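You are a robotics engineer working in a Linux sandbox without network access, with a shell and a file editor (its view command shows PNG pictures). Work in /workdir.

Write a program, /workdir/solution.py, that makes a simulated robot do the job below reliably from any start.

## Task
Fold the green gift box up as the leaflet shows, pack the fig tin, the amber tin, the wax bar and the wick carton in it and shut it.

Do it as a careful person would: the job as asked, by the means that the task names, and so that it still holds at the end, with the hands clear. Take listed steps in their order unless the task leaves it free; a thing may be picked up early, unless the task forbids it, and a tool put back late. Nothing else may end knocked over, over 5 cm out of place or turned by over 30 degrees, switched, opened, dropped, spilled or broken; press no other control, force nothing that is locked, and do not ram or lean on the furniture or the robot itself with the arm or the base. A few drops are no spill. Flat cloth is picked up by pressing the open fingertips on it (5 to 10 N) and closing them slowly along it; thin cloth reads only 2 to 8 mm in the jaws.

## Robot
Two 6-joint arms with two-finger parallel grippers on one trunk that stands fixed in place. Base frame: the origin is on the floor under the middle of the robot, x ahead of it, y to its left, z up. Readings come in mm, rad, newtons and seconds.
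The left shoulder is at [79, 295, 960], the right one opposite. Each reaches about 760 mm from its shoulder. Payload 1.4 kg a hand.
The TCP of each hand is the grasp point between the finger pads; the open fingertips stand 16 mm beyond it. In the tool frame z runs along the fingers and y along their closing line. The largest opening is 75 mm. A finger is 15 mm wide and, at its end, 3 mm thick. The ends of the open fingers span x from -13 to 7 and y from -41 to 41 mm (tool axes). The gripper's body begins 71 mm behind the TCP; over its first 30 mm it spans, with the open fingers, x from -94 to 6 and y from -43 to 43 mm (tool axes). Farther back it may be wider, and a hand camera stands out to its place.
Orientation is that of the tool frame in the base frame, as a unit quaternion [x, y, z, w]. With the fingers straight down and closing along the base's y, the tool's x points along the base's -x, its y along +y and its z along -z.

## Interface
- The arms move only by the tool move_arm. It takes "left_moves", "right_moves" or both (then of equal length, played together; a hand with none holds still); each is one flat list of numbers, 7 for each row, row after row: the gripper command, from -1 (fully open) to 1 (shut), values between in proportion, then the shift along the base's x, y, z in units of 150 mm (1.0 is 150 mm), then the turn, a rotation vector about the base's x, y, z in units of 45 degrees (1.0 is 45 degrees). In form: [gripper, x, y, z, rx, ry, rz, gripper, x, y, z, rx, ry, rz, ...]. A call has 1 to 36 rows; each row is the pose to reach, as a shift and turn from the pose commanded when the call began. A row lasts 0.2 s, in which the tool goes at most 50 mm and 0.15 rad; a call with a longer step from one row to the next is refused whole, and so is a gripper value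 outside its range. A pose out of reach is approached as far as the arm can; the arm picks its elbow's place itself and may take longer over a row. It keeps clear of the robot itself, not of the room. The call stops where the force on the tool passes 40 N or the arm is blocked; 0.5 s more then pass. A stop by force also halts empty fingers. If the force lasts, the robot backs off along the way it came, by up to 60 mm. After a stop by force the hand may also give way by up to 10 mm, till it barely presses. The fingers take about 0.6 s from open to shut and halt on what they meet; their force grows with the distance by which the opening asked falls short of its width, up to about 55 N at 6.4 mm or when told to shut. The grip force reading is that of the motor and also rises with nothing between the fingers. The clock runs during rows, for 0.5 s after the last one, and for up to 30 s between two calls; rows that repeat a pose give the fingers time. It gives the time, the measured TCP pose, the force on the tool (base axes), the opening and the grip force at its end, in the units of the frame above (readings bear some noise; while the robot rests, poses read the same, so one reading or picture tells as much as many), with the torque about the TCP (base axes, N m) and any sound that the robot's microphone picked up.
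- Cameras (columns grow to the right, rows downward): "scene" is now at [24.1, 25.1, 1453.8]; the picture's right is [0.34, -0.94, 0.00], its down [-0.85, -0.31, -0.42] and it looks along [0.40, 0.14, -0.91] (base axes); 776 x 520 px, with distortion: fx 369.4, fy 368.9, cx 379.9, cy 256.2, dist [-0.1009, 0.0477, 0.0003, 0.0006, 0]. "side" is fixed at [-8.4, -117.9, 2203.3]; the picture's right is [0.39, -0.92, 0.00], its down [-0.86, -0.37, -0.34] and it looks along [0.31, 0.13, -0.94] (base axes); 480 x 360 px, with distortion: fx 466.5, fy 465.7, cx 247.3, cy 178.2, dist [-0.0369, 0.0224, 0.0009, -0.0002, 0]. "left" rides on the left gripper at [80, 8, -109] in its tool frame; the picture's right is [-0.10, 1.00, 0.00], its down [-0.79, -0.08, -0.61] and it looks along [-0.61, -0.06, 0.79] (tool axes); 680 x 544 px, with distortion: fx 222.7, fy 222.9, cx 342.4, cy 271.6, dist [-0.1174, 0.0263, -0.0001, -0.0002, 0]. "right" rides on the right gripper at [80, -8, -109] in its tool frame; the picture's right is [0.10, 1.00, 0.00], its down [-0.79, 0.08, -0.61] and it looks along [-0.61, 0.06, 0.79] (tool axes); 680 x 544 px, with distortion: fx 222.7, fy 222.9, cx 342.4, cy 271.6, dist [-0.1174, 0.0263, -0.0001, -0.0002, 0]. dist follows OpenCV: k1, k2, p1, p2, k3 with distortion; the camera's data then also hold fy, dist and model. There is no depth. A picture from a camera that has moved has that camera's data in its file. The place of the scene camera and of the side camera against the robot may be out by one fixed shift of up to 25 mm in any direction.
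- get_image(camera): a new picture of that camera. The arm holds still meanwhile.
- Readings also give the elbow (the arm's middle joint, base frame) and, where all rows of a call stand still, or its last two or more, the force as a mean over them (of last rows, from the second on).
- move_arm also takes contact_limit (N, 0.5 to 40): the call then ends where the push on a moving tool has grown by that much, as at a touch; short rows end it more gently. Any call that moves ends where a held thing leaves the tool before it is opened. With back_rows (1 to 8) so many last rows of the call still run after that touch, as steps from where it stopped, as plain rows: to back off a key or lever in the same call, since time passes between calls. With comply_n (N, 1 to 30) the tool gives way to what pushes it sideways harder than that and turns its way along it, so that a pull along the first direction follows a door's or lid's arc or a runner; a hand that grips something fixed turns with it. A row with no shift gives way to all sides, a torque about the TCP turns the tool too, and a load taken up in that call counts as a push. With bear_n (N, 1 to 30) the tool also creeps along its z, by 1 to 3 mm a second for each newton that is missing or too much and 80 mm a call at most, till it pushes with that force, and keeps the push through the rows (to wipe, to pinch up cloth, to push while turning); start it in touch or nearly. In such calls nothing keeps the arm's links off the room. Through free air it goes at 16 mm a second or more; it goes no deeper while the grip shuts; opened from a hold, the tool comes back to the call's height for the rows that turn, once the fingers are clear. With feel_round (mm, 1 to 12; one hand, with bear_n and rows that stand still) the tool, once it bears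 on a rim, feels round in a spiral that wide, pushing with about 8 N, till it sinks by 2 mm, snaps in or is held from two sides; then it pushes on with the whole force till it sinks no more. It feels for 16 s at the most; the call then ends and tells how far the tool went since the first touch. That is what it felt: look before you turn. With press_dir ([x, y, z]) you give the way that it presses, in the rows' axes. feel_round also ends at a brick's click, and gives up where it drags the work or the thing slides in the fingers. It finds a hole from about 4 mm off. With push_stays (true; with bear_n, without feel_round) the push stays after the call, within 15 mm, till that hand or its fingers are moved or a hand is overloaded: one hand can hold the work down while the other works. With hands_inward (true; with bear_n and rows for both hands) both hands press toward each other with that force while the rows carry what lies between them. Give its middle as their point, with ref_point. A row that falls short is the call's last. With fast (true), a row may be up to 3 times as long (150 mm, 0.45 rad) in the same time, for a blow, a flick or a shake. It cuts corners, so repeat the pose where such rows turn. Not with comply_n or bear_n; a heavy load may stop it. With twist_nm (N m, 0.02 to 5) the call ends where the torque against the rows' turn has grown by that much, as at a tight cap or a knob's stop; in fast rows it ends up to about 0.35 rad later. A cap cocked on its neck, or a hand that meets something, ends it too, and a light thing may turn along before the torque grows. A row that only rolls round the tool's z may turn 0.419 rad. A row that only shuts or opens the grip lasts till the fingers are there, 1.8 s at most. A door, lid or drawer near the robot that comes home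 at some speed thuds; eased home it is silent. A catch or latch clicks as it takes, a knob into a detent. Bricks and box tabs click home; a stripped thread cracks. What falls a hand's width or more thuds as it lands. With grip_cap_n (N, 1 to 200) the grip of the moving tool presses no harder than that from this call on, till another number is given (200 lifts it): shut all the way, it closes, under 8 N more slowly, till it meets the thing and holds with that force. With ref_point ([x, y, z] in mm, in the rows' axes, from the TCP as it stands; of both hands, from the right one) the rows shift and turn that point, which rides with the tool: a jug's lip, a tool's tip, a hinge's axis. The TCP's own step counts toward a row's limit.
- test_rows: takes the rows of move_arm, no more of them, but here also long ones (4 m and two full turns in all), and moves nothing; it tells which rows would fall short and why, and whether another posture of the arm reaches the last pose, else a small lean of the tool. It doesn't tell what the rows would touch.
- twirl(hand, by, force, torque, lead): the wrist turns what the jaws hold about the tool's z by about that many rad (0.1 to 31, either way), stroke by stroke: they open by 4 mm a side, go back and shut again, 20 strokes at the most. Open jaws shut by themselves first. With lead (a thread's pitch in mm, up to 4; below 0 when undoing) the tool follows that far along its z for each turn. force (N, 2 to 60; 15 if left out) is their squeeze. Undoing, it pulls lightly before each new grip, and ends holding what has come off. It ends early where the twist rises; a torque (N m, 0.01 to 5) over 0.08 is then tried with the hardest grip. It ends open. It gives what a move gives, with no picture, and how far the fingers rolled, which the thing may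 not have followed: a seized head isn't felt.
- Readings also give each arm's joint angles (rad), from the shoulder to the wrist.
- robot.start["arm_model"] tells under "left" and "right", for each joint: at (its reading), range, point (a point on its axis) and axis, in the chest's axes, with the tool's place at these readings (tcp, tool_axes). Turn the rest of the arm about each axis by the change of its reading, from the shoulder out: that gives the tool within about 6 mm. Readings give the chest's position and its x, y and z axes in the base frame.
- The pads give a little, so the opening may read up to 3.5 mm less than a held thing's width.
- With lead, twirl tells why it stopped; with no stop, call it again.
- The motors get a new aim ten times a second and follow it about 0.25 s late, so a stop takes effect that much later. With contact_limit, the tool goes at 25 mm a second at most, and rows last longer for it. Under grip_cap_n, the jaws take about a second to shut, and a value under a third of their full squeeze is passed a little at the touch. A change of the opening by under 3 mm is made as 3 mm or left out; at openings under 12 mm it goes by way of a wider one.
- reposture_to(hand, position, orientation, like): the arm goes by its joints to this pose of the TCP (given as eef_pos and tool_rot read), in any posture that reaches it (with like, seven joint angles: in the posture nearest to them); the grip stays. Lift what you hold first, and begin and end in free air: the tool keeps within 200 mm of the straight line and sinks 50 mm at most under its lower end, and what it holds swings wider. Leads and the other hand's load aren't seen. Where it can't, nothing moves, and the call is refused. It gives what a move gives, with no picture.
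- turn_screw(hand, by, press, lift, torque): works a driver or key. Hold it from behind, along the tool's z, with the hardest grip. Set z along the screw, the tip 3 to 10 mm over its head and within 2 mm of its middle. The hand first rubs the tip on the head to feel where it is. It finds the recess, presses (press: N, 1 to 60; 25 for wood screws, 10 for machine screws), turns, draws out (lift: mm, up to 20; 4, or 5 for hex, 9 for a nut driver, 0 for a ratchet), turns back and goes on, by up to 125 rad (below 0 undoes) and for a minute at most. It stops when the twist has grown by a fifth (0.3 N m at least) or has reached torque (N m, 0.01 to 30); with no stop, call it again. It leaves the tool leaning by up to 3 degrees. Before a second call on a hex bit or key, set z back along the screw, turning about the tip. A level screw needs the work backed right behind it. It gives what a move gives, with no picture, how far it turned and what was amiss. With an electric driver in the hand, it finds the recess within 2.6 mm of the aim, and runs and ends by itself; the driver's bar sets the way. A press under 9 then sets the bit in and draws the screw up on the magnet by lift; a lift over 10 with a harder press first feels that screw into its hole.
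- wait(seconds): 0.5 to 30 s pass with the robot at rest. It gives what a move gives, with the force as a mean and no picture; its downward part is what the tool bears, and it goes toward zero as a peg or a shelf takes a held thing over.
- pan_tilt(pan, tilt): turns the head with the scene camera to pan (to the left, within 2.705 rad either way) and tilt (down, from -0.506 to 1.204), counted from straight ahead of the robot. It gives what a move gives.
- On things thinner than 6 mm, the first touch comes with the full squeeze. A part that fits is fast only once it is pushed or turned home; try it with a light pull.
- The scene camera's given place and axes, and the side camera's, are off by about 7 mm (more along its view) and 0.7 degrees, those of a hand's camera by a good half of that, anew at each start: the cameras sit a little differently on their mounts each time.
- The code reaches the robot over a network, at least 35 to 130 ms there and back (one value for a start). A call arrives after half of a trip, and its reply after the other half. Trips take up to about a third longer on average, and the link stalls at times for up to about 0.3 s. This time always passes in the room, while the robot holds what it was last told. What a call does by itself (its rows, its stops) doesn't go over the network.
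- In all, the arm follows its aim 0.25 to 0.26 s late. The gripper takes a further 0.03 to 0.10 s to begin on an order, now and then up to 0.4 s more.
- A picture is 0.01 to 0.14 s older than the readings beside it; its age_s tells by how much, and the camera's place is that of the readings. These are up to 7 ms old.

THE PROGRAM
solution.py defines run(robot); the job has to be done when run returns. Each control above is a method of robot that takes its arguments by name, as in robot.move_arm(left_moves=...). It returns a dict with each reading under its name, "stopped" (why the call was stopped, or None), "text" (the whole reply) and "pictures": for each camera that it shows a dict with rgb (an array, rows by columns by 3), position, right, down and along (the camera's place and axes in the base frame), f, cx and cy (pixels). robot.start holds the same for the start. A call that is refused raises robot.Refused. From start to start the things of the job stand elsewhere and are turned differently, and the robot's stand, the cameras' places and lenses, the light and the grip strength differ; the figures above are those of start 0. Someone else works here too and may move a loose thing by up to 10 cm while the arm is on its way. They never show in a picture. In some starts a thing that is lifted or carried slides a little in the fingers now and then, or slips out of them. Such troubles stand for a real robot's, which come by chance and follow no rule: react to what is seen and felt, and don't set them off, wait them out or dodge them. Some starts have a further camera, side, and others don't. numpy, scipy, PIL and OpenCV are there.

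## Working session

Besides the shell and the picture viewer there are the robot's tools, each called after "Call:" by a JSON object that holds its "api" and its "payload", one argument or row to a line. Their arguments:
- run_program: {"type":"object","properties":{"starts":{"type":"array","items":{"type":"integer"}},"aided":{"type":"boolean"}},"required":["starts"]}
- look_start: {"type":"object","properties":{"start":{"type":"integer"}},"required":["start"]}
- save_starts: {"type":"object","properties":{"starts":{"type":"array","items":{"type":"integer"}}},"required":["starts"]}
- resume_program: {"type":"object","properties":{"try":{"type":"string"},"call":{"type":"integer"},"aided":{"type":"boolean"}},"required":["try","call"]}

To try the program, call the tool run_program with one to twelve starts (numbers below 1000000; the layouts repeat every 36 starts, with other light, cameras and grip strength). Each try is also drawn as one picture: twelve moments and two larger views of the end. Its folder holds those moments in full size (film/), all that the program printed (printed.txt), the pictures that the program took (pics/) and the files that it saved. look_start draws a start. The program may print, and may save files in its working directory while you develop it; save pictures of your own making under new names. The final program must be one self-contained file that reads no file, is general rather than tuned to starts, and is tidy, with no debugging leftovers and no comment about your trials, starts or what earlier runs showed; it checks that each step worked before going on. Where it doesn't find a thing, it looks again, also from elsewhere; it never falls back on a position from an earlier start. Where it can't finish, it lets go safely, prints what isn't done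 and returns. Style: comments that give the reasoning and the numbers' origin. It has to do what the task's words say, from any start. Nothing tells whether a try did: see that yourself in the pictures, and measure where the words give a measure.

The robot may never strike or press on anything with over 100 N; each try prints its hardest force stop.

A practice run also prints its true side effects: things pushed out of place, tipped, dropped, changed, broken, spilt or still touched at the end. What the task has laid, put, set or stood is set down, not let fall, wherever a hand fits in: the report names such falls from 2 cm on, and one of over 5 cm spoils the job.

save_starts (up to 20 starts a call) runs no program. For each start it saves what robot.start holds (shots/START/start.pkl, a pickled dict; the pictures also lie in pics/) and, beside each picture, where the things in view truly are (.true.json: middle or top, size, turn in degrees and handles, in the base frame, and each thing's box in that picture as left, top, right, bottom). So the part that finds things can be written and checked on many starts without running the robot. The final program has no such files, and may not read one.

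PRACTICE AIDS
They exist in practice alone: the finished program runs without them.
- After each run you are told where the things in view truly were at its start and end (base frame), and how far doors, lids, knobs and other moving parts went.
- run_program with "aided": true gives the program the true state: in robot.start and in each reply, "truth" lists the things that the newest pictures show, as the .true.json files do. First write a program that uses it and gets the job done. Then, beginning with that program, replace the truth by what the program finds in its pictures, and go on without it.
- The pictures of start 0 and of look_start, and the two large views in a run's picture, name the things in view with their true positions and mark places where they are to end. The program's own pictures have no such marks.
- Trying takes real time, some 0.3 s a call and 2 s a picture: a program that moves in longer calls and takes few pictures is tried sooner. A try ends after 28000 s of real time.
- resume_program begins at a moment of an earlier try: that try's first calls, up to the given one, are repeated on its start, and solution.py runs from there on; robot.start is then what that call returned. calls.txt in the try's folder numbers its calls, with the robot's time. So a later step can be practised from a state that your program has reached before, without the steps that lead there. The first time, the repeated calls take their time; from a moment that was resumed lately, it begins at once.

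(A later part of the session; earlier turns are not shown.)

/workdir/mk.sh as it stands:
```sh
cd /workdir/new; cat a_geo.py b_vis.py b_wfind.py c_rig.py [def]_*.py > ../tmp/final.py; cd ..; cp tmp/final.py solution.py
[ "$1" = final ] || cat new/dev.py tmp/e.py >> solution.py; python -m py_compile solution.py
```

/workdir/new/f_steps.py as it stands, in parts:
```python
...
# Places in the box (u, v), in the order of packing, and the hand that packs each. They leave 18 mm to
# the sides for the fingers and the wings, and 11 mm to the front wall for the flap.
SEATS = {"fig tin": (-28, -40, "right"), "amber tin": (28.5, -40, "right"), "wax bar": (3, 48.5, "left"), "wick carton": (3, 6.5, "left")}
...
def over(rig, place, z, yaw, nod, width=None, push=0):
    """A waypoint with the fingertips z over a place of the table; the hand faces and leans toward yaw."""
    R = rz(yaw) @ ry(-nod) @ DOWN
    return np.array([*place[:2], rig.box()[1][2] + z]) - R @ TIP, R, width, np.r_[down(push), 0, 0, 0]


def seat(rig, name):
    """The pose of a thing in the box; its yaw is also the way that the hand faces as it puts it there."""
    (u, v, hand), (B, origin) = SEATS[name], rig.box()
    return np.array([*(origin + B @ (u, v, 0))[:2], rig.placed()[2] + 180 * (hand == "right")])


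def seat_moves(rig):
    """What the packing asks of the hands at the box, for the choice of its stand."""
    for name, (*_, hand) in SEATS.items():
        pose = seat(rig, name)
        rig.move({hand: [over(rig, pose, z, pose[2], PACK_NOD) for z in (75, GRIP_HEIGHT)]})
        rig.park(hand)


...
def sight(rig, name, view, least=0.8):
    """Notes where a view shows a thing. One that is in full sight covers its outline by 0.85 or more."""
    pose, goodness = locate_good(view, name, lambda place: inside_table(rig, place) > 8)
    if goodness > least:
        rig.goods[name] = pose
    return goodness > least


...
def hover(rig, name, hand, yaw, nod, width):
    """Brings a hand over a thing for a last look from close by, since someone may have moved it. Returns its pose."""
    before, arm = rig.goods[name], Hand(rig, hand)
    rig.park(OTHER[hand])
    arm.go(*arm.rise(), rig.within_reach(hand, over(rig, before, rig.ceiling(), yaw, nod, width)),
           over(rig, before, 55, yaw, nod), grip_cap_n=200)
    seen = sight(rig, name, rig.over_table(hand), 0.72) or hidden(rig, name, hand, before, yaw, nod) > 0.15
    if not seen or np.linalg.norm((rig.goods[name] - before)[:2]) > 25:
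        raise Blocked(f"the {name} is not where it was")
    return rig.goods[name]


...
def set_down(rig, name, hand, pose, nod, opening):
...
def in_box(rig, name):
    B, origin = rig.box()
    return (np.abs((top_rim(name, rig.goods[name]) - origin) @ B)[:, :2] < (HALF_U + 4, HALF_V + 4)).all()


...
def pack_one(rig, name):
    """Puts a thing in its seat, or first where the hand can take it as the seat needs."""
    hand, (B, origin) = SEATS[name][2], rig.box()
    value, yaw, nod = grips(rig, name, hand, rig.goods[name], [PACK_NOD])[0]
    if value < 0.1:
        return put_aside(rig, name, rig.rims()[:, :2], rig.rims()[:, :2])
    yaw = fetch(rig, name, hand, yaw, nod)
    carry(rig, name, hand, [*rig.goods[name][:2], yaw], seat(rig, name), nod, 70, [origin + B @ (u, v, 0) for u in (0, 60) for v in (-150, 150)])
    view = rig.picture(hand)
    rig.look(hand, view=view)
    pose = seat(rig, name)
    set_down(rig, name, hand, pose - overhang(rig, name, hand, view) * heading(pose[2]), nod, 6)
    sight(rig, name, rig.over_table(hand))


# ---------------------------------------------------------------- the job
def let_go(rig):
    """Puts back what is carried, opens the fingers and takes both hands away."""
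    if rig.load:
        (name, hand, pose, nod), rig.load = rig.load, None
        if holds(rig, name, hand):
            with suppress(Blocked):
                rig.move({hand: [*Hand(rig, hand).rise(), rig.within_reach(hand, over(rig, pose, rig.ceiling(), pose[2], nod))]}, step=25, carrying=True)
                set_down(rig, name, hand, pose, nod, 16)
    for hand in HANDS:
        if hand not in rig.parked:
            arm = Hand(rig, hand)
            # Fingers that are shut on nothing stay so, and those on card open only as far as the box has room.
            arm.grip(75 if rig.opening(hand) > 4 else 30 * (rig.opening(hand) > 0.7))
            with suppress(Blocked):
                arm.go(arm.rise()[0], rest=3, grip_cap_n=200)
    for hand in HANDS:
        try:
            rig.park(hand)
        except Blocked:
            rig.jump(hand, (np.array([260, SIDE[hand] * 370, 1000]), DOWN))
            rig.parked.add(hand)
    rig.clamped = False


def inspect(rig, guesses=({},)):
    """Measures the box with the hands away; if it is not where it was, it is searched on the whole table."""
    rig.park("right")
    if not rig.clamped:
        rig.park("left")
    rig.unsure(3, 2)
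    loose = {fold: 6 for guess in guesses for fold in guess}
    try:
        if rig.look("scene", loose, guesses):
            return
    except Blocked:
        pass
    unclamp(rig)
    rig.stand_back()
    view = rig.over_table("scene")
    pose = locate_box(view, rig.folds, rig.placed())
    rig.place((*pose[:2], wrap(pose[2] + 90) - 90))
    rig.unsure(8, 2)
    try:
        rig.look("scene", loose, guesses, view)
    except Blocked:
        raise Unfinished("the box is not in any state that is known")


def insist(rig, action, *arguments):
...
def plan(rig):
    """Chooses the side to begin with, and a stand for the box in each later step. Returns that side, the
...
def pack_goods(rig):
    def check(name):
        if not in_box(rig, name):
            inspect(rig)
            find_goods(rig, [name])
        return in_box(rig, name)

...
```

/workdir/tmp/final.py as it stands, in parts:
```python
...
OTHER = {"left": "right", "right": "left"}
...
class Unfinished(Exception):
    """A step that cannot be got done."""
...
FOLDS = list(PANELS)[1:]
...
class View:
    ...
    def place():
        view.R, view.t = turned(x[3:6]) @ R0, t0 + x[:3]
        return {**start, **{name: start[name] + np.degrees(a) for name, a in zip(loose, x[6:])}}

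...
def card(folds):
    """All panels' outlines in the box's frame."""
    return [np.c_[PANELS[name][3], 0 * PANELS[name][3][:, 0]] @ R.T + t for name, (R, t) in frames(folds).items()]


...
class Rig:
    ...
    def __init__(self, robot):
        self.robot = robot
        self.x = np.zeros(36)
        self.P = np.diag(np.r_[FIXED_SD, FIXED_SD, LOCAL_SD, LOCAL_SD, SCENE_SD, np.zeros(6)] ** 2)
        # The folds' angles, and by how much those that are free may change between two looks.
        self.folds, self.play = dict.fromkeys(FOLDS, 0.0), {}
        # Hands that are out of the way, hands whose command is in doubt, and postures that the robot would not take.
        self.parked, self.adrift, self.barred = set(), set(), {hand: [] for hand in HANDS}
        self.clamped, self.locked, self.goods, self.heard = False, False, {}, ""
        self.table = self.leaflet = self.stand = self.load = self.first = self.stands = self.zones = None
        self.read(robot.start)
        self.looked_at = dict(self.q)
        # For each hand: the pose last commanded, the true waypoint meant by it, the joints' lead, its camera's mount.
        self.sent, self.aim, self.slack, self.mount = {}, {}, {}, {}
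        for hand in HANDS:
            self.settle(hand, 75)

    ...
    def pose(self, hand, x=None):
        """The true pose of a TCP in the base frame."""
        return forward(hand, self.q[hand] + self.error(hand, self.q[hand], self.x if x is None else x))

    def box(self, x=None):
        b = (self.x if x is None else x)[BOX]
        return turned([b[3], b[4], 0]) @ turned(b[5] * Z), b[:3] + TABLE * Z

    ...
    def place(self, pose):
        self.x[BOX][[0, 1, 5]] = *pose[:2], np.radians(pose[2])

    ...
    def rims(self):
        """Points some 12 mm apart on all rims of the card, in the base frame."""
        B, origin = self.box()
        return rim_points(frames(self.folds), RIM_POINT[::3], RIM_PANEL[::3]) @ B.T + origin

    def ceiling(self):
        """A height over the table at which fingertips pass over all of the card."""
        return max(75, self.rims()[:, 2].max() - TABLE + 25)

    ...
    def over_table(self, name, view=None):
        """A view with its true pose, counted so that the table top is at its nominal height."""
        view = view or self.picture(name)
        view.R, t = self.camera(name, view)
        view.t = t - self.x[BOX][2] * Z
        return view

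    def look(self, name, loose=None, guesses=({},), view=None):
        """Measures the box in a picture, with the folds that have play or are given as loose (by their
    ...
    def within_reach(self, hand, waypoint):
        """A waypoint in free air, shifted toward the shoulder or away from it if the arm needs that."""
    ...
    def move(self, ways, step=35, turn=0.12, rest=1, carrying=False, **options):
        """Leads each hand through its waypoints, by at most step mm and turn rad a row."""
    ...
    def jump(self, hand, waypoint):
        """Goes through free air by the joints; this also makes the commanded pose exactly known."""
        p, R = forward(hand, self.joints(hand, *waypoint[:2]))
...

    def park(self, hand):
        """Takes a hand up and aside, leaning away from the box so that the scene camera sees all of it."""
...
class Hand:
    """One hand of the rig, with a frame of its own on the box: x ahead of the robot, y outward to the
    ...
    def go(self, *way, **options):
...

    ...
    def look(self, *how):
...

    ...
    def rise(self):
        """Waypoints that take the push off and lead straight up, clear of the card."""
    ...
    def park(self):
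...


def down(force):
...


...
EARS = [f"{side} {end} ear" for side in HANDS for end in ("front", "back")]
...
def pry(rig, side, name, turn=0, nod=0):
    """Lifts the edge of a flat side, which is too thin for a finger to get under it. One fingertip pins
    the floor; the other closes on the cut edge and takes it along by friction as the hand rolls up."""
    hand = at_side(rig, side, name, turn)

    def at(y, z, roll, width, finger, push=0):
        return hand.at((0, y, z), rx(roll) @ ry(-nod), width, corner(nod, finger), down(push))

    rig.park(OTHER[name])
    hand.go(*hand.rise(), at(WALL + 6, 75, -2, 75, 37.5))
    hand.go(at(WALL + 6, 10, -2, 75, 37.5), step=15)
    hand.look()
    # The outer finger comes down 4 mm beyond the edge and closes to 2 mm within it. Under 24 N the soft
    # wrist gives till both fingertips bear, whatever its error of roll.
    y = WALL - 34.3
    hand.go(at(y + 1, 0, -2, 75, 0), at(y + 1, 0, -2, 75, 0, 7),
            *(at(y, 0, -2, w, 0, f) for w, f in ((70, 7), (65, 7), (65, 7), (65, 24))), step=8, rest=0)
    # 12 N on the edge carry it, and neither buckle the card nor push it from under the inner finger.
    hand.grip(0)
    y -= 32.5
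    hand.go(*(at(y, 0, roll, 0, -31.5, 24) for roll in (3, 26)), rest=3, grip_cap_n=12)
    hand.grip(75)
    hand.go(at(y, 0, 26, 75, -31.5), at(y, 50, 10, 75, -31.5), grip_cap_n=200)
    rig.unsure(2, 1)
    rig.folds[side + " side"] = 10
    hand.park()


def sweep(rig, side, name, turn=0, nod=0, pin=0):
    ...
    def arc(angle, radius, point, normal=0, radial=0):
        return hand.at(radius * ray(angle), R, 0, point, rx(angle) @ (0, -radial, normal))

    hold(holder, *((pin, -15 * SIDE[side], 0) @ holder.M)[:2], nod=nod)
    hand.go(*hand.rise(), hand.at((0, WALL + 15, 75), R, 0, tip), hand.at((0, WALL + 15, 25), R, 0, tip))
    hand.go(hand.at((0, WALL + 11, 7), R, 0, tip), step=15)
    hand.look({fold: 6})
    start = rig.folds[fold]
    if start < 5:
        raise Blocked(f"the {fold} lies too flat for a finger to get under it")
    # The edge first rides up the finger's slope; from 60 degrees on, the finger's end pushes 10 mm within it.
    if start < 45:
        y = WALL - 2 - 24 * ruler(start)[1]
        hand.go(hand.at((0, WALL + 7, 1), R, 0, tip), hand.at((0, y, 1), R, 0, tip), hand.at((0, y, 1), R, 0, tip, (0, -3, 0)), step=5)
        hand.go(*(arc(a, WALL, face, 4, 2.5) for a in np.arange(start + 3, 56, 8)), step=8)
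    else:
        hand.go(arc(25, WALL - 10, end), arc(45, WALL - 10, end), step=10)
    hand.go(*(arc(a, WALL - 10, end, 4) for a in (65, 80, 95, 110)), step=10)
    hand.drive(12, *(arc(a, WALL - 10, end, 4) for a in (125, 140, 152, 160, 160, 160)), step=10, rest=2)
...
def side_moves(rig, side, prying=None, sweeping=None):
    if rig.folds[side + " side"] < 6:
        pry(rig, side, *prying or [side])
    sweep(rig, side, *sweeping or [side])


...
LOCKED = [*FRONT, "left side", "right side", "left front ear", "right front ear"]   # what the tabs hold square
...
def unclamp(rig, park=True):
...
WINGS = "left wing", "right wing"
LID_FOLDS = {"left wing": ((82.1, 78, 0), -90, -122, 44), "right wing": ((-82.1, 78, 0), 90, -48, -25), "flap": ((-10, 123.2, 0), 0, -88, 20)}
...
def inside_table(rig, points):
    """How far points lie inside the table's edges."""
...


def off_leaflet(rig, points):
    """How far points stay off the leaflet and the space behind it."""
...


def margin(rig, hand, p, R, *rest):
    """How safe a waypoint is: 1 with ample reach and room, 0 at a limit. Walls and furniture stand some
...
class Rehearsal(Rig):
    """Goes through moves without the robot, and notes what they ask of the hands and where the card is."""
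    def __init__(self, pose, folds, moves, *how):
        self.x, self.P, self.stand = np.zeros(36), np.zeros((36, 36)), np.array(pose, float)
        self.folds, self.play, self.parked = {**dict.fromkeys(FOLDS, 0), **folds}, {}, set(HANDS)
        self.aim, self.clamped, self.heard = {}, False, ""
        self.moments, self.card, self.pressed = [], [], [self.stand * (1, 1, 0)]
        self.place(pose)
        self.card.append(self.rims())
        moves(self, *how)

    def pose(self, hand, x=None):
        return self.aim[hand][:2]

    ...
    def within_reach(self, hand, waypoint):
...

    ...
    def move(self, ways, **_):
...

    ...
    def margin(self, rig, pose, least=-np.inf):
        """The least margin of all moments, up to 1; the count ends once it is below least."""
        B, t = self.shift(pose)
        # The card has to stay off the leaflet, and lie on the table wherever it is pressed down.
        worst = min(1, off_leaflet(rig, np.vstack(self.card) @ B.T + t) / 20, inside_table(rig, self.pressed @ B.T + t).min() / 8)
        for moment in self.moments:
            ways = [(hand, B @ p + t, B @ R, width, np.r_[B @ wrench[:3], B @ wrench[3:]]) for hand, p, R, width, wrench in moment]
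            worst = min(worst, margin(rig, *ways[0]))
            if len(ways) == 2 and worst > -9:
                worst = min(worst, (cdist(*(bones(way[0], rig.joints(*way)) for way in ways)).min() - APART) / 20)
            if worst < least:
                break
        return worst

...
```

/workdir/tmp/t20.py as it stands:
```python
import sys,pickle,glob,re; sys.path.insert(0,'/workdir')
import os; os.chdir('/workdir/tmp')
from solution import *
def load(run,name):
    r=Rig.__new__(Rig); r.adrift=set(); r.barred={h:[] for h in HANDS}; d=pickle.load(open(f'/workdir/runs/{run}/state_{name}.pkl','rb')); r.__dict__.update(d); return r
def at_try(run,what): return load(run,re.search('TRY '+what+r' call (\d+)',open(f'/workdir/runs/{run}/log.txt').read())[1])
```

```bash
cd /workdir/tmp && cat > t49.py <<'E'
from t20 import *
r=load('121_start37','survey')
sides = {fold: 90 if "side" in fold else -33 for fold in FOLDS if "side" in fold or "ear" in fold}
ears = dict.fromkeys(sides, 90); walled = {**ears, **dict.fromkeys(LOCKED, 90)}; tray = {**walled, "back wall": 32}; bent = {**tray, **dict.fromkeys(LID_FOLDS, 60)}
steps={**{wing + " crease": (bent, flatten_moves, wing) for wing in WINGS},"goods": (bent, seat_moves), "lid": (bent, shut_moves)}
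steps.update({n:(tray,bend_moves,n) for n in LID_FOLDS})
for n,s in steps.items():
    y0=LID_FOLDS[n][2] if n in LID_FOLDS else -88
    h=Rehearsal((0,0,y0),*s); print(n)
    for yaw in y0+np.array([-24,-12,0,12,24,36]):
        print(yaw,*['%5.1f'%max(h.margin(r,np.array([x,y,yaw]),-3) for y in (-60,-20,20,60,100)) for x in range(350,471,15)])
E
python t49.py; cd ..; grep -B1 -h "=> pack the .* True" runs/1{15,20,21}_*/log.txt | grep sight | awk '{print $3,$5}' | sort | awk '{a[$1]=a[$1]" "$2} END{for(k in a)print k,a[k]}'
```

```text
left wing crease
-112  -2.3  -0.4   1.0   1.0   1.0   1.0   0.6   0.1  -0.6
-100   1.0   1.0   1.0   1.0   1.0   1.0   0.8   0.2 -60.0
-88   1.0   1.0   1.0   1.0   1.0   1.0   1.0  -0.1 -60.0
-76   1.0   1.0   1.0   1.0   1.0   1.0   0.5 -60.0 -60.0
-64   1.0   1.0   1.0   1.0   1.0   0.8 -60.0 -60.0 -60.0
-52   1.0   1.0   1.0   1.0   0.9 -60.0 -60.0 -60.0 -60.0
right wing crease
-112 -16.0 -14.1 -12.2 -10.3  -8.5  -6.6  -4.7  -2.8  -1.0
-100 -11.8  -9.9  -8.0  -6.1  -4.3  -2.4  -0.5   1.0   1.0
-88  -7.0  -5.1  -3.2  -1.4   0.5   1.0   1.0   0.8   0.0
-76  -1.9   0.0   1.0   0.9   0.5  -0.3 -60.0 -60.0 -60.0
-64   0.7   0.4  -0.3  -1.5 -60.0 -60.0 -60.0 -60.0 -60.0
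-52  -0.8 -60.0 -60.0 -60.0 -60.0 -60.0 -60.0 -60.0 -60.0
goods
-112   1.0   1.0   1.0   1.0   1.0   1.0   1.0   1.0  -0.3
-100   1.0   1.0   1.0   1.0   1.0   1.0   1.0   1.0   1.0
-88   1.0   1.0   1.0   1.0   1.0   1.0   1.0   1.0   1.0
-76   1.0   1.0   1.0   1.0   1.0   1.0   1.0   1.0   1.0
-64   1.0   1.0   1.0   1.0   1.0   1.0   1.0   1.0   1.0
-52   1.0   1.0   1.0   1.0   1.0   1.0   1.0   1.0   1.0
lid
-112  -1.7  -1.7  -1.6  -0.7  -1.3  -3.3 -60.0 -60.0 -60.0
-100  -0.2   1.0   1.0   1.0   0.9   0.6   0.1  -0.3  -0.3
-88   0.7   1.0   1.0   1.0   1.0   1.0   1.0   1.0   0.6
-76   1.0   1.0   1.0   1.0   1.0   1.0   1.0   0.3 -60.0
-64  -0.8  -0.2 -60.0 -60.0 -60.0 -60.0 -60.0 -60.0 -60.0
-52 -60.0 -60.0 -60.0 -60.0 -60.0 -60.0 -60.0 -60.0 -60.0
left wing
-146   0.2   1.0   1.0   1.0   1.0   1.0   1.0   0.4 -60.0
-134   1.0   1.0   1.0   1.0   1.0   1.0   1.0   1.0  -0.8
-122   1.0   1.0   1.0   1.0   1.0   0.7  -1.3 -60.0 -60.0
-110   0.0  -1.0 -60.0 -60.0 -60.0 -60.0 -60.0 -60.0 -60.0
-98 -60.0 -60.0 -60.0 -60.0 -60.0 -60.0 -60.0 -60.0 -60.0
-86 -60.0 -60.0 -60.0 -60.0 -60.0 -60.0 -60.0 -60.0 -60.0
right wing
-72  -1.6  -1.6  -1.6  -0.3   0.4   0.7   0.9   0.5  -0.2
-60  -0.7   0.3   0.5   0.9   0.6   0.2  -0.3  -0.6  -1.7
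-48   0.8   0.6   0.6   0.2  -0.4  -1.4 -60.0 -60.0 -60.0
-36   0.5   0.2  -0.4  -1.5 -60.0 -60.0 -60.0 -60.0 -60.0
-24  -0.2  -0.6 -60.0 -60.0 -60.0 -60.0 -60.0 -60.0 -60.0
-12  -1.2 -60.0 -60.0 -60.0 -60.0 -60.0 -60.0 -60.0 -60.0
flap
-112  -2.0  -0.9   0.2   1.0   1.0   1.0   1.0   1.0   1.0
-100   0.3   1.0   1.0   1.0   1.0   1.0   1.0   1.0   1.0
-88   1.0   1.0   1.0   1.0   1.0   1.0   1.0   1.0   1.0
-76   1.0   1.0   1.0   1.0   1.0   1.0   1.0   1.0   1.0
-64   1.0   1.0   1.0   1.0   1.0   1.0   1.0   1.0  -1.2
-52   1.0   1.0   1.0   0.6 -60.0 -60.0 -60.0 -60.0 -60.0
wick  0.85 0.85 0.86 0.86 0.86 0.88 0.88 0.88 0.88 0.88 0.88 0.89 0.89 0.89 0.89 0.89 0.89 0.89 0.90 0.90 0.90 0.90 0.92 0.92 0.93 0.93 0.93
fig  0.00 0.75 0.76 0.86 0.87 0.88 0.92 0.93 0.93 0.93 0.93 0.93 0.93 0.94 0.94 0.94 0.94 0.94 0.94 0.94 0.94 0.94 0.94 0.95 0.95 0.95 0.95 0.95 0.95
wax  0.85 0.90 0.90 0.90 0.91 0.91 0.91 0.91 0.91 0.91 0.91 0.91 0.91 0.91 0.91 0.91 0.91 0.92 0.92 0.92 0.92 0.93 0.93 0.94 0.94 0.95 0.96 0.96
amber  0.61 0.62 0.62 0.62 0.63 0.63 0.63 0.64 0.64 0.64 0.64 0.64 0.65 0.65 0.65 0.66 0.67 0.67 0.67 0.67 0.67 0.67 0.68 0.69 0.69 0.70 0.71 0.79
```

```bash
cd /workdir && grep -n "unclamp" new/*.py old2/*.py | cut -c1-140; for f in runs/12[01]_*/log.txt; do awk '/TRY fold the back wall/{p=1} /TRY pack/{p=0} p&&/TRY put/{print FILENAME,$0}' $f; done; awk '/^def make_room/,/^def [a-l]/' old2/f_steps.py | head -30
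```

```text
new/d_moves.py:318:def unclamp(rig, park=True):
new/d_moves.py:450:    unclamp(rig, False)
new/f_steps.py:151:        unclamp(rig)
new/f_steps.py:363:    unclamp(rig)
new/f_steps.py:582:    unclamp(rig)
old2/d_moves.py:285:def unclamp(rig, park=True):
old2/d_moves.py:404:    unclamp(rig, False)
old2/f_steps.py:142:        unclamp(rig)
old2/f_steps.py:314:    unclamp(rig)
old2/f_steps.py:513:    unclamp(rig)
def make_room(rig, now, later):
    """Puts aside the goods that lie in a zone of the table."""
    def away(name):
        return clearance(name, rig.goods[name], now) > 4

    def check(name):
        if not sight(rig, name, rig.over_table(SEATS[name][2])):
            find_goods(rig, [name])
        return away(name)

    for _ in GOODS:
        names = [name for name in GOODS if not away(name)]
        if names:
            name = max(names, key=lambda name: grips(rig, name, SEATS[name][2], rig.goods[name], (0, 20))[0][0])
            attempt(rig, f"put the {name} aside", lambda _: put_aside(rig, name, now, later), lambda: check(name), 6)


def survey(rig):
    """Finds the blank, the table and the leaflet, and calibrates both arms on the blank."""
    for hand in HANDS:
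        view, (p, R) = View(rig.robot.start["pictures"][hand]), rig.reading(hand)
        rig.mount[hand] = fit_mount(view, R.T @ view.R, (view.t - p) @ R)[:2]
    rig.stand_back()
    rig.read(rig.robot.pan_tilt(pan=0.0, tilt=1.05))
    view = rig.over_table("scene")
    pose = locate_box(view, {}, (400, 0))[0]
    rig.place((*pose[:2], wrap(pose[2] + 90) - 90))
    rig.unsure(20, 2)
    rig.P[BOX, BOX][2, 2] = 9
    rig.look("scene", view=view)
```

```bash
cd /workdir && for f in runs/1{09,12,14,15}_*/log.txt; do awk '/TRY fold the back wall/{p=1} /TRY pack/{p=0} p&&/TRY put/{print FILENAME,$0}' $f; done; grep -B1 -h "=> pack the amber tin True" runs/1{15,20,21}_*/log.txt | grep sight | sed 's/.*off//; s/z.*//' | tr '\n' ' '; echo; grep -B1 -h "=> pack the fig tin True" runs/1{15,20,21}_*/log.txt | grep sight | sed 's/.*off//; s/z.*//' | tr '\n' ' '; sed -n '/^def locate_good/,/^def [a-z_]*(/p' new/b_wfind.py
```

```text
 [-0 6]   [-0 5]   [1 5]   [-4 6]   [-2 4]   [6 15]   [-1 7]   [-2 7]   [-1 4]   [-0 7]   [-3 6]   [-3 7]   [-3 6]   [-2 4]   [-1 4]   [-1 5]   [-3 9]   [-1 5]   [-1 4]   [-4 7]   [-3 7]   [-3 8]   [-1 6]   [-0 5]   [-1 4]   [-1 4]   [-3 7]   [-2 4]  
 [-3 3]   [-2 4]   [-2 3]   [-3 6]   [-3 3]   [-0 4]   [-1 2]   [-2 7]   [-2 2]   [-2 7]   [-2 4]   [-5 4]   [-0 6]   [-3 3]   [-3 1]   [-1 6]   [-2 5]   [-2 2]     sight 406 fig tin 0.00   [-1 4]   [-2 5]   [-3 5]   [-2 5]   [-3 3]   [-5 2]   [-2 3]   [-2 5]   [-2 7]   [-3 4]  def locate_good(view, name, allowed):
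    """A thing that lies flat, with its middle at an allowed place: its x, y, yaw and the goodness of the fit."""
    shape, fits = GOODS[name][0], [(None, 0)]
    for outline in patches(view, name):
        middle, (a, b), yaw = cv2.minAreaRect(on_level(view, outline, TABLE + shape[:, 2].max()).astype(np.float32))
        if max(a, b) < 200 and allowed(np.array(middle)):
            fits.append(fit_good(view, outline, shape, np.array([*middle, yaw + 90 * (a < b)]), False))
            # A tin's lid may mirror the window and then has no colour; from close by, its wall tells enough.
            # The foot of that wall lies one radius nearer to the camera than the middle.
            if "tin" in name and len(outline) > 70:
                foot, away = on_level(view, outline, TABLE), (middle - view.t[:2]) / np.linalg.norm(middle - view.t[:2])
                middle = middle + away * (((foot - middle) @ away).min() + shape[:, 0].max())
                fits.append(fit_good(view, outline, shape, np.array([*middle, 0]), True))
    return max(fits, key=lambda fit: fit[1])
```

```bash
cd /workdir && python - <<'E'
import sys; sys.path.insert(0,'tmp'); from ed import *
sub('e_plan','''        self.moments, self.card, self.pressed = [], [], [self.stand * (1, 1, 0)]
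        self.place(pose)
        self.card.append(self.rims())
''','''        self.place(pose)
        self.moments, self.card, middle = [], [self.rims()], self.stand * (1, 1, 0)
        # Where hands press on the card, and where weight lies on it.
        self.pressed, self.laden = [middle], [middle, self.card[0].mean(0)]
''')
sub('e_plan','''        # The card has to stay off the leaflet, and lie on the table wherever it is pressed down.
        worst = min(1, off_leaflet(rig, np.vstack(self.card) @ B.T + t) / 20, inside_table(rig, self.pressed @ B.T + t).min() / 8)
''','''        # The card has to stay off the leaflet, and lie on the table wherever it is pressed down. Weights
        # keep 20 mm more from the edge, as the box may be left so far off its stand and must not tip.
        worst = min(1, off_leaflet(rig, np.vstack(self.card) @ B.T + t) / 20, inside_table(rig, self.pressed @ B.T + t).min() / 8,
                    (inside_table(rig, self.laden @ B.T + t).min() - 20) / 12)
''')
sub('f_steps','''        pose = seat(rig, name)
        rig.move({hand: [over''','''        pose = seat(rig, name)
        rig.laden.append(pose * (1, 1, 0))
        rig.move({hand: [over''')
sub('f_steps','''    before, arm = rig.goods[name], Hand(rig, hand)
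    rig.park(OTHER[hand])''','''    before, arm = rig.goods[name], Hand(rig, hand)
    unclamp(rig)
    rig.park(OTHER[hand])''')
sub('f_steps','''nod, 6)
    sight(rig, name, rig.over_table(hand))
''','''nod, 6)
''')
sub('f_steps','''        if not in_box(rig, name):
            inspect(rig)''','''        # The walls hide up to a third of a thing in the box.
        if not (sight(rig, name, rig.over_table(SEATS[name][2]), 0.55) and in_box(rig, name)):
            inspect(rig)''')
sub('f_steps','''    try:
        if rig.look("scene", loose, guesses):
            return
    except Blocked:
        pass
''','''    with suppress(Blocked):
        if rig.look("scene", loose, guesses):
            return
''')
sub('f_steps','''    try:
        rig.look("scene", loose, guesses, view)
    except Blocked:
        raise Unfinished("the box is not in any state that is known")
''','''    with suppress(Blocked):
        if rig.look("scene", loose, guesses, view):
            return
    raise Unfinished("the box is not to be seen, or not in any state that is known")
''')
sub('f_steps','''            with suppress(Blocked):
                rig.move({hand: [*Hand(rig, hand).rise(), rig.within_reach(hand, over(rig, pose, rig.ceiling(), pose[2], nod))]}, step=25, carrying=True)
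                set_down(rig, name, hand, pose, nod, 16)
''','''            arm, above = Hand(rig, hand), rig.within_reach(hand, over(rig, pose, rig.ceiling(), pose[2], nod))
            with suppress(Blocked):
                try:
                    arm.go(*arm.rise(), above, step=25, carrying=True)
                except Blocked:
                    rig.jump(hand, above)
                set_down(rig, name, hand, pose, nod, 16)
''')
E
sh mk.sh; awk '/TRY fold the left side 0/,/=> fold the left side True/' runs/121_start37/log.txt | sed 's/ w0.0 g[34].//' | cut -c1-140 | sed -n '18,75p'
```

```text
 . 86  l [-63 222 115] is [-64 222 115] F [-3 -1 1] w39.4 g0  
 . 87  l [0 103 76] is [-1 103 74] F [-6 2 -0] w74.9 g0  
 . 88  l [0 103 11] is [-1 103 12] F [-0 -1 2] w74.9 g0  
   look 89 l  95/98 [2 -1 1] box [418 2] -1 off [4 -8 0] -1.5  
 . 90  l [-0 100 0] is [-4 104 -2] F [-2 5 24] w66.2 g5  
 . 91  l [0 96 14] is [-2 89 7] F [1 -2 21] w27.5 g0  ls=2 BOX[414 14 741 1 0]
 . 92  l [0 99 55] is [-0 100 54] F [1 0 -0] w74.6 g0  
 . 93  l [-61 222 115] is [-61 224 113] F [4 0 0] w74.6 g0  
 . 94  r [-0 -15 14] is [-0 -15 17] F [0 0 2]  
 . 95  r [-0 -15 0] is [-3 -18 -4] F [-2 -2 15]  
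 . 96  l [-0 150 25] is [0 151 25] F [1 0 2]  
 . 97  l [-0 146 7] is [-1 147 6] F [-0 1 1]  
   look 98 l  118/130 [2 -1 1] box [416 3] -0 off [2 -11 0] -1.3 ls=-2(2) 
BLOCKED the left side lies too flat for a finger to get under it
 . 99  l [2 144 8] is [0 146 7] F [0 1 2]  
 . 100  r [1 -16 0] is [1 -16 2] F [-2 -1 -1]  
 . 101  l [-59 222 115] is [-58 222 114] F [4 -0 -1]  
 . 102  r [-57 -228 115] is [-58 -229 115] F [4 0 0]  
   look 103 s  216/232  box [417 4] -1 off [3 -10 0] -1.6 lbe=-4(1) ls=17(2) lfe=-4(0) OFF
  => fold the left side False | rbe=-5 rs=84 rfe=-5
TRY fold the left side 1 call 103
 . 104  r [0 -15 14] is [-1 -15 17] F [-0 -0 2]  
 . 105  r [0 -15 0] is [-4 -18 -4] F [-3 -2 14]  
 . 106  l [0 150 25] is [-1 150 23] F [-2 1 1]  
 . 107  l [-0 146 7] is [-0 146 7] F [-0 1 2]  
   look 108 l  118/145 [4 1 0] box [415 3] 0 off [1 -11 0] -0.5 lbe=-4(1) ls=-0(2) OFF
BLOCKED the left side lies too flat for a finger to get under it
 . 109  l [4 147 7] is [3 148 6] F [0 1 1]  
 . 110  r [1 -14 0] is [0 -12 2] F [-2 -2 -1]  
 . 111  l [-55 222 115] is [-54 221 114] F [6 0 0]  
 . 112  r [-58 -227 115] is [-61 -230 113] F [4 0 0]  
   look 113 s  218/232  box [416 4] -1 off [2 -11 0] -1.6 lbe=-2(1) ls=9(2) lfe=-4(0) OFF
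  => fold the left side False | rbe=-5 rs=84 rfe=-5
TRY fold the left side 2 call 113
 . 114  r [0 -15 14] is [1 -13 14] F [3 0 1]  
 . 115  r [0 -15 0] is [-3 -15 -4] F [2 1 15]  
 . 116  l [0 150 25] is [-0 151 26] F [-1 1 2]  
 . 117  l [0 146 7] is [-0 147 6] F [1 0 1]  
   look 118 l  109/136 [-0 -0 0] box [416 4] -0 off [2 -11 0] -1.5 ls=2(2) 
BLOCKED the left side lies too flat for a finger to get under it
 . 119  l [-0 146 7] is [-0 147 6] F [1 0 1]  
 . 120  r [-0 -15 0] is [-1 -14 0] F [0 -1 -0]  
 . 121  l [-60 220 115] is [-59 221 115] F [4 -1 -0]  
 . 122  r [-56 -229 115] is [-58 -229 113] F [2 1 1]  
   look 123 s  218/232  box [417 5] -1 off [3 -10 0] -1.7 lbe=-0(1) ls=2(2) lfe=-3(0) 
  => fold the left side False | rbe=-5 rs=84 rfe=-5
TRY fold the left side 3 call 123
 . 124  l [-0 103 76] is [-3 104 76] F [-5 2 0] w74.6 g0  
 . 125  l [-0 103 11] is [-0 103 12] F [-0 -0 2] w74.6 g0  
   look 126 l  91/94 [1 -1 -1] box [416 6] -1 off [2 -9 0] -1.7  
 . 127  l [-0 100 0] is [-2 102 -2] F [1 1 24] w65.3 g4  
 . 128  l [0 96 14] is [-3 101 14] F [1 -0 22] w55.0 g5  ls=38
 . 129  l [0 99 55] is [0 100 54] F [8 -5 -1] w74.9 g0  ls=16
 . 130  l [-60 218 115] is [-58 221 116] F [3 -0 -1] w74.9 g0  
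 . 131  r [-0 -15 14] is [-0 -12 14] F [2 -0 2]  
 . 132  r [-0 -15 0] is [-4 -14 -4] F [3 -0 15]  
 . 133  l [0 150 25] is [1 151 25] F [1 0 1]  
 . 134  l [0 146 7] is [-2 147 5] F [-1 -1 1]  
```

```bash
cd /workdir/tmp && cat > t47.py <<'E'
from t20 import *
import time
for run in sys.argv[1:]:
    r=load(run,'survey'); t0=time.time()
    first,stands,zones=plan(r); t1=time.time()
    sides = {fold: 90 if "side" in fold else -33 for fold in FOLDS if "side" in fold or "ear" in fold}
    ears = dict.fromkeys(sides, 90); walled = {**ears, **dict.fromkeys(LOCKED, 90)}; tray = {**walled, "back wall": 32}; bent = {**tray, **dict.fromkeys(LID_FOLDS, 60)}
    second=OTHER[first]
    steps={second + " side": ({fold: sides[fold] for fold in sides if first in fold}, side_moves, second),**{ear: (sides, ear_moves, ear) for ear in EARS},"front wall": (ears, front_moves), "back wall": (walled, back_moves),**{n:(tray,bend_moves,n) for n in LID_FOLDS},**{wing + " crease": (bent, flatten_moves, wing) for wing in WINGS},"goods": (bent, seat_moves), "lid": (bent, shut_moves)}
    out=[];last=None
    for n,s in steps.items():
        st=stands[n]; m=Rehearsal(st,*s).margin(r,st)
        out.append(('' if last is not None and (st==last).all() else str(st).replace('  ',' '))+('%.1f'%m if m<.95 else '.')); last=st
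    print(run[4:],'%.0fs'%(t1-t0),r.table,*out,flush=True)
E
(python t47.py 121_start37 121_start36 121_start38 121_start42 121_start43 121_start44 121_start45 120_start3 120_start4 115_start34 > o1.txt 2>&1 &); python t47.py 121_start46 121_start47 121_start51 121_start68 121_start69 115_start31 115_start35 115_start25 120_start21 120_start30; sleep 8; cat o1.txt
```

```text
start46 14s [276 -284] [400  0  0]. . . . . [380 100 -88]. . [ 370  0 -122]. [330 20 -48]0.6 [370  0 -88]. [320 40 -70]. [330 60 -70]. [360 60 -70]. [350 100 -70].
start47 12s [188 -296] [390  0  0]. . . . . [380 100 -88]. . [ 370  0 -122]. [340 20 -48]. [370  0 -88]. [310 60 -82]. [310 80 -82]. . [310 100 -82].
start51 2s [180 -348] [380  0  0]. . . . . [380 40 -88]. . [ 370  0 -122]. [360  0 -48]. [370  0 -88]. [320 60 -88]. . . .
start68 11s [200 -308] [400 20  0]. . . . . [380 80 -88]. . [ 370  0 -122]. [340  0 -48]. [370  0 -88]. [300 60 -82]. [310 80 -82]0.6 . [320 100 -82].
start69 13s [148 -288] [400  0  0]. . . . . [380 100 -88]. . [ 370  0 -122]. [320 20 -48]0.8 [370  0 -88]. [310 40 -82]. [310 80 -82]. . [310 120 -82].
start31 14s [152 -296] [400  0  0]. . . . . [380 100 -88]. . [ 370  0 -122]. [340  0 -48]0.8 [370  0 -88]. [310 40 -82]. [310 80 -82]. . [310 100 -82].
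start35 7s [288 -356] [400  0  0]. . . . . [380 40 -88]. . [ 370  0 -122]. [340 -20 -48]. [370  0 -88]. [370 20 -76]0.8 . . 0.6
start25 2s [276 -440] [400 -20  0]. . . . . [380 20 -88]. . [ 370  0 -122]. [340 -20 -48]. [370  0 -88]. [360  0 -88]. . . .
start21 26s [208 -356] [390 -60  0]. 0.7 0.7 [400 -40  0]. [390 -60  0]. [380 40 -88]. . [ 370  0 -122]. [340 -20 -48]. [370  0 -88]. [320 40 -82]. . . .
start30 4s [164 -344] [400 -20  0]. . . . . [380 40 -88]. . [ 370  0 -122]. [350 -20 -48]. [370  0 -88]. [340 40 -76]. . . .
start37 28s [340 -312] [420  0  0]0.7 . [430  0  6]. [420  0  0]. [430  0 -6]. [430 80 -82]. . [ 400  20 -122]. [380 -20 -54]0.9 [380  0 -88]. [390  0 -76]. [390 20 -76]. [420 20 -76]. [390 80 -76].
start36 5s [268 -344] [390  0  0]. . . . . [380 40 -88]. . [ 370  0 -122]. [350 -20 -48]. [370  0 -88]. [350 40 -76]0.8 . . .
start38 1s [272 -452] [390  0  0]. . . . . [380 20 -88]. . [ 370  0 -122]. [350 -20 -48]. [370  0 -88]. [360 20 -88]. . . .
start42 2s [236 -360] [400  0  0]. . . . . [380 40 -88]. . [ 370  0 -122]. [350 -20 -48]. [370  0 -88]. [330 40 -82]. . . .
start43 1s [200 -372] [400  0  0]. . . . . [380 20 -88]. . [ 370  0 -122]. [350 -20 -48]. [370  0 -88]. [360 20 -82]. . . .
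start44 11s [196 -508] [350 -60 -12]. [380 -80 -6]. [ 380 -120  6]. [380 -60 -6]-0.3 [380 -80 -6]. [380 20 -88]. . [ 370  0 -122]. [350 -20 -48]. [370  0 -88]. [360 20 -88]. . . .
start45 19s [196 -392] [390 -40  0]. 0.8 [380 -80  0]. [390 -40  0]. . [380 20 -88]. . [ 370  0 -122]. [350 -20 -48]. [370  0 -88]. [350 20 -88]. . . .
start3 17s [276 -512] [370  0  0]. [380 -40 -6]. [380  0  0]0.8 [390  0  0]0.4 [370  0  0]. [380 20 -88]. . [ 370  0 -122]. [350  0 -48]. [370  0 -88]. [360 20 -88]. . . .
start4 1s [200 -404] [400  0  0]. . . . . [380 20 -88]. . [ 370  0 -122]. [350 -20 -48]. [370  0 -88]. [350 20 -88]. . . .
start34 13s [204 -496] [340 -60 -6]. [390 -80 -6]. [380 -80  0]0.9 [390 -40 -6]-0.1 [390 -80 -6]. [380 20 -88]. . [ 370  0 -122]. [340 -20 -48]. [370  0 -88]. [350 20 -88]. . . .
```

```bash
cd /workdir && python - <<'E'
import sys; sys.path.insert(0,'tmp'); from ed import *
sub('d_moves','''    rig.folds[side + " side"] = 10
    hand.park()''','''    rig.folds[side + " side"], rig.pried = 10, side
    hand.park()''')
sub('d_moves','''    if start < 5:
        raise''','''    if start < 5:
        rig.pried = None
        raise''')
sub('d_moves','''    if rig.folds[side + " side"] < 6:
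        pry(''','''    # From above, the scene camera cannot tell a flat side from one that is up by 20 degrees.
    if rig.pried != side and rig.folds[side + " side"] < 25:
        pry(''')
sub('c_rig','self.table = self.leaflet = self.stand = self.load = self.first','self.table = self.leaflet = self.stand = self.load = self.pried = self.first')
sub('e_plan','''self.aim, self.clamped, self.heard = {}, False, ""''','''self.aim, self.clamped, self.pried, self.heard = {}, False, None, ""''')
E
sh mk.sh; python tmp/names.py | grep -v "unused local"; cd tmp; python t47.py 121_start38
```

```text
unused globals ['run']
stored never loaded set()
methods unused {'__init__'}
loaded never stored {'fits'}
start38 1s [272 -452] [390  0  0]. . . . . [380 20 -88]. . [ 370  0 -122]. [350 -20 -48]. [370  0 -88]. [360 20 -88]. . . .
```

Call:
{"api": "run_program", "payload": {
  "starts": [73,109,105,48,49,50,52,53,54,55,56,58],
  "aided": true
}}

```text
start 73: the program ran to its end; ended at 1051 s after 530 calls; force stops 1, the hardest at 40 N; side effects: none; picture: runs/122_start73/film.png
truly, at the start (base frame, mm): green gift box middle [501.0, 145.0, 741.0], turned 93.0 degrees; fig tin middle [377.0, -121.0, 749.0], turned 73.0 degrees; green gift box inside top [499.0, 145.0, 742.0], turned 93.0 degrees; amber tin middle [640.0, -79.0, 749.0], turned 173.0 degrees; wax bar middle [594.0, 451.0, 749.0], turned 24.0 degrees; wick carton middle [465.0, 368.0, 749.0], turned -61.0 degrees; green gift box right lid wing middle [317.0, 237.0, 741.0], turned to 0.0 degrees (shut 90.0, open 0.0); green gift box right back ear middle [406.0, 251.0, 741.0], turned to 0.0 degrees (shut 90.0, open 0.0); green gift box lid middle [325.0, 137.0, 741.0], turned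 to -0.0 degrees (shut 90.0, open 0.0); green gift box lid flap middle [244.0, 133.0, 741.0], turned to -0.0 degrees (shut 90.0, open 0.0); green gift box back wall middle [411.0, 141.0, 741.0], turned to 0.0 degrees (shut 90.0, open 0.0); green gift box right side middle [495.0, 256.0, 741.0], turned to -0.0 degrees (shut 90.0, open 0.0); green gift box left lid wing middle [327.0, 36.0, 741.0], turned to 0.0 degrees (shut 90.0, open 0.0); green gift box left back ear middle [417.0, 31.0, 741.0], turned to 0.0 degrees (shut 90.0, open 0.0); green gift box right front ear middle [587.0, 260.0, 741.0], turned to -0.0 degrees (shut 90.0, open 0.0); green gift box left side middle [506.0, 35.0, 741.0], turned to -0.0 degrees (shut 90.0, open 0.0)
truly, at the end (base frame, mm): green gift box middle [380.0, 100.0, 741.0], turned -164.0 degrees; fig tin middle [334.0, 109.0, 752.0], turned 144.0 degrees; green gift box inside top [380.0, 98.0, 742.0], turned -164.0 degrees; amber tin middle [349.0, 56.0, 752.0], turned -141.0 degrees; wax bar middle [591.0, 455.0, 749.0], turned 23.0 degrees; wick carton middle [385.0, 100.0, 751.0], turned -74.0 degrees; green gift box wall top middle [363.0, 161.0, 790.0], turned to 86.0 degrees (shut 90.0, open 0.0); green gift box front wall middle [362.0, 163.0, 766.0], turned to 89.4 degrees (shut 90.0, open 0.0); green gift box lid flap middle [365.0, 155.0, 772.0], turned to 91.5 degrees (shut 90.0, open 0.0); green gift box inner wall middle [364.0, 157.0, 766.0], turned to 93.2 degrees (shut 90.0, open 0.0); green gift box left front ear middle [418.0, 176.0, 766.0], turned to 89.6 degrees (shut 90.0, open 0.0); green gift box right front ear middle [308.0, 145.0, 766.0], turned to 89.6 degrees (shut 90.0, open 0.0); green gift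 box lid middle [381.0, 96.0, 791.0], turned to 88.7 degrees (shut 90.0, open 0.0); green gift box left lid wing middle [458.0, 121.0, 773.0], turned to 96.1 degrees (shut 90.0, open 0.0); green gift box left side middle [463.0, 123.0, 766.0], turned to 89.3 degrees (shut 90.0, open 0.0); green gift box right lid wing middle [284.0, 72.0, 796.0], turned to -15.3 degrees (shut 90.0, open 0.0)
truly, parts that move: green gift box right lid wing turns from 90 (shut) to 0 (open) degrees: 0 at the start, -15.3 to 126.2 on the way, -15.3 at the end; green gift box right back ear turns from 90 (shut) to 0 (open) degrees: 0 at the start, -7 to 168.3 on the way, 90.2 at the end; green gift box lid turns from 90 (shut) to 0 (open) degrees: -0 at the start, -2.9 to 89.4 on the way, 88.7 at the end; green gift box lid flap turns from 90 (shut) to 0 (open) degrees: -0 at the start, -0 to 125.7 on the way, 91.5 at the end; green gift box back wall turns from 90 (shut) to 0 (open) degrees: 0 at the start, -0.6 to 90.7 on the way, 90.4 at the end; green gift box right side turns from 90 (shut) to 0 (open) degrees: -0 at the start, -0 to 141.5 on the way, 91.5 at the end; green gift box left lid wing turns from 90 (shut) to 0 (open) degrees: 0 at the start, 0 to 172 on the way, 96.1 at the end; green gift box left back ear turns from 90 (shut) to 0 (open) degrees: 0 at the start, -72.6 to 172 on the way, 91.9 at the end
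put the amber tin aside: the right arm is too short
put the amber tin aside: the right arm is too short
put the amber tin aside: the right arm is too short
put the amber tin aside: the right arm is too short
put the amber tin aside: the right arm is too short
put the amber tin aside: the right arm is too short
crease the right wing: stopped in row 3 (right hand): the force on the tool passed its limit at 40 N (the readings are from after the stop); the commanded pose is now the measured one
pack the wax bar: the left arm is too short

start 109: the program ran to its end; ended at 765 s after 354 calls; force stops 0; side effects: none; picture: runs/122_start109/film.png
truly, at the start (base frame, mm): green gift box middle [501.0, 145.0, 741.0], turned 93.0 degrees; fig tin middle [377.0, -121.0, 749.0], turned 73.0 degrees; green gift box inside top [499.0, 145.0, 742.0], turned 93.0 degrees; amber tin middle [640.0, -79.0, 749.0], turned 173.0 degrees; wax bar middle [594.0, 451.0, 749.0], turned 24.0 degrees; wick carton middle [465.0, 368.0, 749.0], turned -61.0 degrees; slat thirty of the second blind middle [262.0, 755.0, 944.0], turned to 0.0 degrees (shut -45.0, open 35.0); slat twenty-nine of the second blind middle [262.0, 755.0, 989.0], turned to 0.0 degrees (shut -45.0, open 35.0); slat thirty-one of the second blind middle [262.0, 755.0, 899.0], turned to 0.0 degrees (shut -45.0, open 35.0); slat twenty-eight of the second blind middle [262.0, 755.0, 1035.0], turned to 0.0 degrees (shut -45.0, open 35.0); slat thirty-two of the second blind middle [262.0, 755.0, 854.0], turned to 0.0 degrees (shut -45.0, open 35.0); slat twenty-seven of the second blind middle [262.0, 755.0, 1080.0], turned to 0.0 degrees (shut -45.0, open 35.0); slat thirty-three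 of the second blind middle [262.0, 755.0, 809.0], turned to 0.0 degrees (shut -45.0, open 35.0); slat twenty-six of the second blind middle [262.0, 755.0, 1125.0], turned to 0.0 degrees (shut -45.0, open 35.0); slat thirty-four of the second blind middle [262.0, 755.0, 763.0], turned to 0.0 degrees (shut -45.0, open 35.0); green gift box left lid wing middle [327.0, 36.0, 741.0], turned to 0.0 degrees (shut 90.0, open 0.0)
truly, at the end (base frame, mm): green gift box middle [378.0, 10.0, 741.0], turned -177.0 degrees; fig tin middle [603.0, -240.0, 749.0], turned 60.0 degrees; green gift box inside top [378.0, 9.0, 742.0], turned -177.0 degrees; amber tin middle [472.0, -232.0, 749.0], turned 126.0 degrees; wax bar middle [594.0, 451.0, 749.0], turned 24.0 degrees; wick carton middle [443.0, 408.0, 749.0], turned 17.0 degrees; green gift box lid flap middle [392.0, -221.0, 818.0], turned to 55.2 degrees (shut 90.0, open 0.0); green gift box right lid wing middle [296.0, -162.0, 793.0], turned to 58.2 degrees (shut 90.0, open 0.0); green gift box lid middle [388.0, -159.0, 778.0], turned to 1.5 degrees (shut 90.0, open 0.0); green gift box left lid wing middle [480.0, -151.0, 793.0], turned to 58.5 degrees (shut 90.0, open 0.0); green gift box wall top middle [374.0, 73.0, 790.0], turned to 86.4 degrees (shut 90.0, open 0.0); green gift box back wall middle [383.0, -78.0, 749.0], turned to 18.6 degrees (shut 90.0, open 0.0); green gift box right back ear middle [323.0, -56.0, 765.0], turned to 90.9 degrees (shut 90.0, open 0.0); green gift box front wall middle [374.0, 76.0, 766.0], turned to 89.4 degrees (shut 90.0, open 0.0); green gift box inner wall middle [374.0, 70.0, 766.0], turned to 92.8 degrees (shut 90.0, open 0.0); green gift box right front ear middle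 [318.0, 70.0, 765.0], turned to 89.6 degrees (shut 90.0, open 0.0)
truly, parts that move: slat thirty of the second blind turns from -45 (shut) to 35 (open) degrees: 0 at the start, 0 to 0 on the way, 0 at the end; slat twenty-nine of the second blind turns from -45 (shut) to 35 (open) degrees: 0 at the start, 0 to 0 on the way, 0 at the end; slat thirty-one of the second blind turns from -45 (shut) to 35 (open) degrees: 0 at the start, 0 to 0 on the way, 0 at the end; slat twenty-eight of the second blind turns from -45 (shut) to 35 (open) degrees: 0 at the start, 0 to 0 on the way, 0 at the end; slat thirty-two of the second blind turns from -45 (shut) to 35 (open) degrees: 0 at the start, 0 to 0 on the way, 0 at the end; slat twenty-seven of the second blind turns from -45 (shut) to 35 (open) degrees: 0 at the start, 0 to 0 on the way, 0 at the end; slat thirty-three of the second blind turns from -45 (shut) to 35 (open) degrees: 0 at the start, 0 to 0 on the way, 0 at the end; slat twenty-six of the second blind turns from -45 (shut) to 35 (open) degrees: 0 at the start, 0 to 0 on the way, 0 at the end
put the amber tin aside: the amber tin is not between the fingers
put the amber tin aside: the amber tin is not between the fingers
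put the amber tin aside: the amber tin is not between the fingers
put the amber tin aside: the amber tin is not between the fingers
put the amber tin aside: the amber tin is not between the fingers
put the amber tin aside: the amber tin is not between the fingers

start 105: the program ran to its end; ended at 825 s after 444 calls; force stops 1, the hardest at 40 N; side effects: none; picture: runs/122_start105/film.png
truly, at the start (base frame, mm): green gift box middle [365.0, 79.0, 741.0], turned -102.0 degrees; fig tin middle [279.0, -136.0, 749.0], turned -155.0 degrees; green gift box inside top [366.0, 79.0, 742.0], turned -102.0 degrees; amber tin middle [416.0, -173.0, 749.0], turned -18.0 degrees; wax bar middle [393.0, 361.0, 749.0], turned -48.0 degrees; wick carton middle [209.0, 342.0, 749.0], turned -98.0 degrees; green gift box right front ear middle [252.0, -10.0, 741.0], turned to -0.0 degrees (shut 90.0, open 0.0); green gift box right side middle [342.0, -29.0, 741.0], turned to -0.0 degrees (shut 90.0, open 0.0); green gift box left front ear middle [298.0, 206.0, 741.0], turned to -0.0 degrees (shut 90.0, open 0.0); green gift box left side middle [388.0, 187.0, 741.0], turned to -0.0 degrees (shut 90.0, open 0.0); green gift box front wall middle [277.0, 97.0, 741.0], turned to -0.0 degrees (shut 90.0, open 0.0); green gift box wall top middle [250.0, 103.0, 741.0], turned to -0.0 degrees (shut 90.0, open 0.0); green gift box inner wall middle [224.0, 109.0, 741.0], turned to -0.0 degrees (shut 90.0, open 0.0); green gift box right back ear middle [430.0, -48.0, 741.0], turned to 0.0 degrees (shut 90.0, open 0.0); green gift box left back ear middle [475.0, 168.0, 741.0], turned to 0.0 degrees (shut 90.0, open 0.0); green gift box back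 wall middle [453.0, 60.0, 741.0], turned to -0.0 degrees (shut 90.0, open 0.0)
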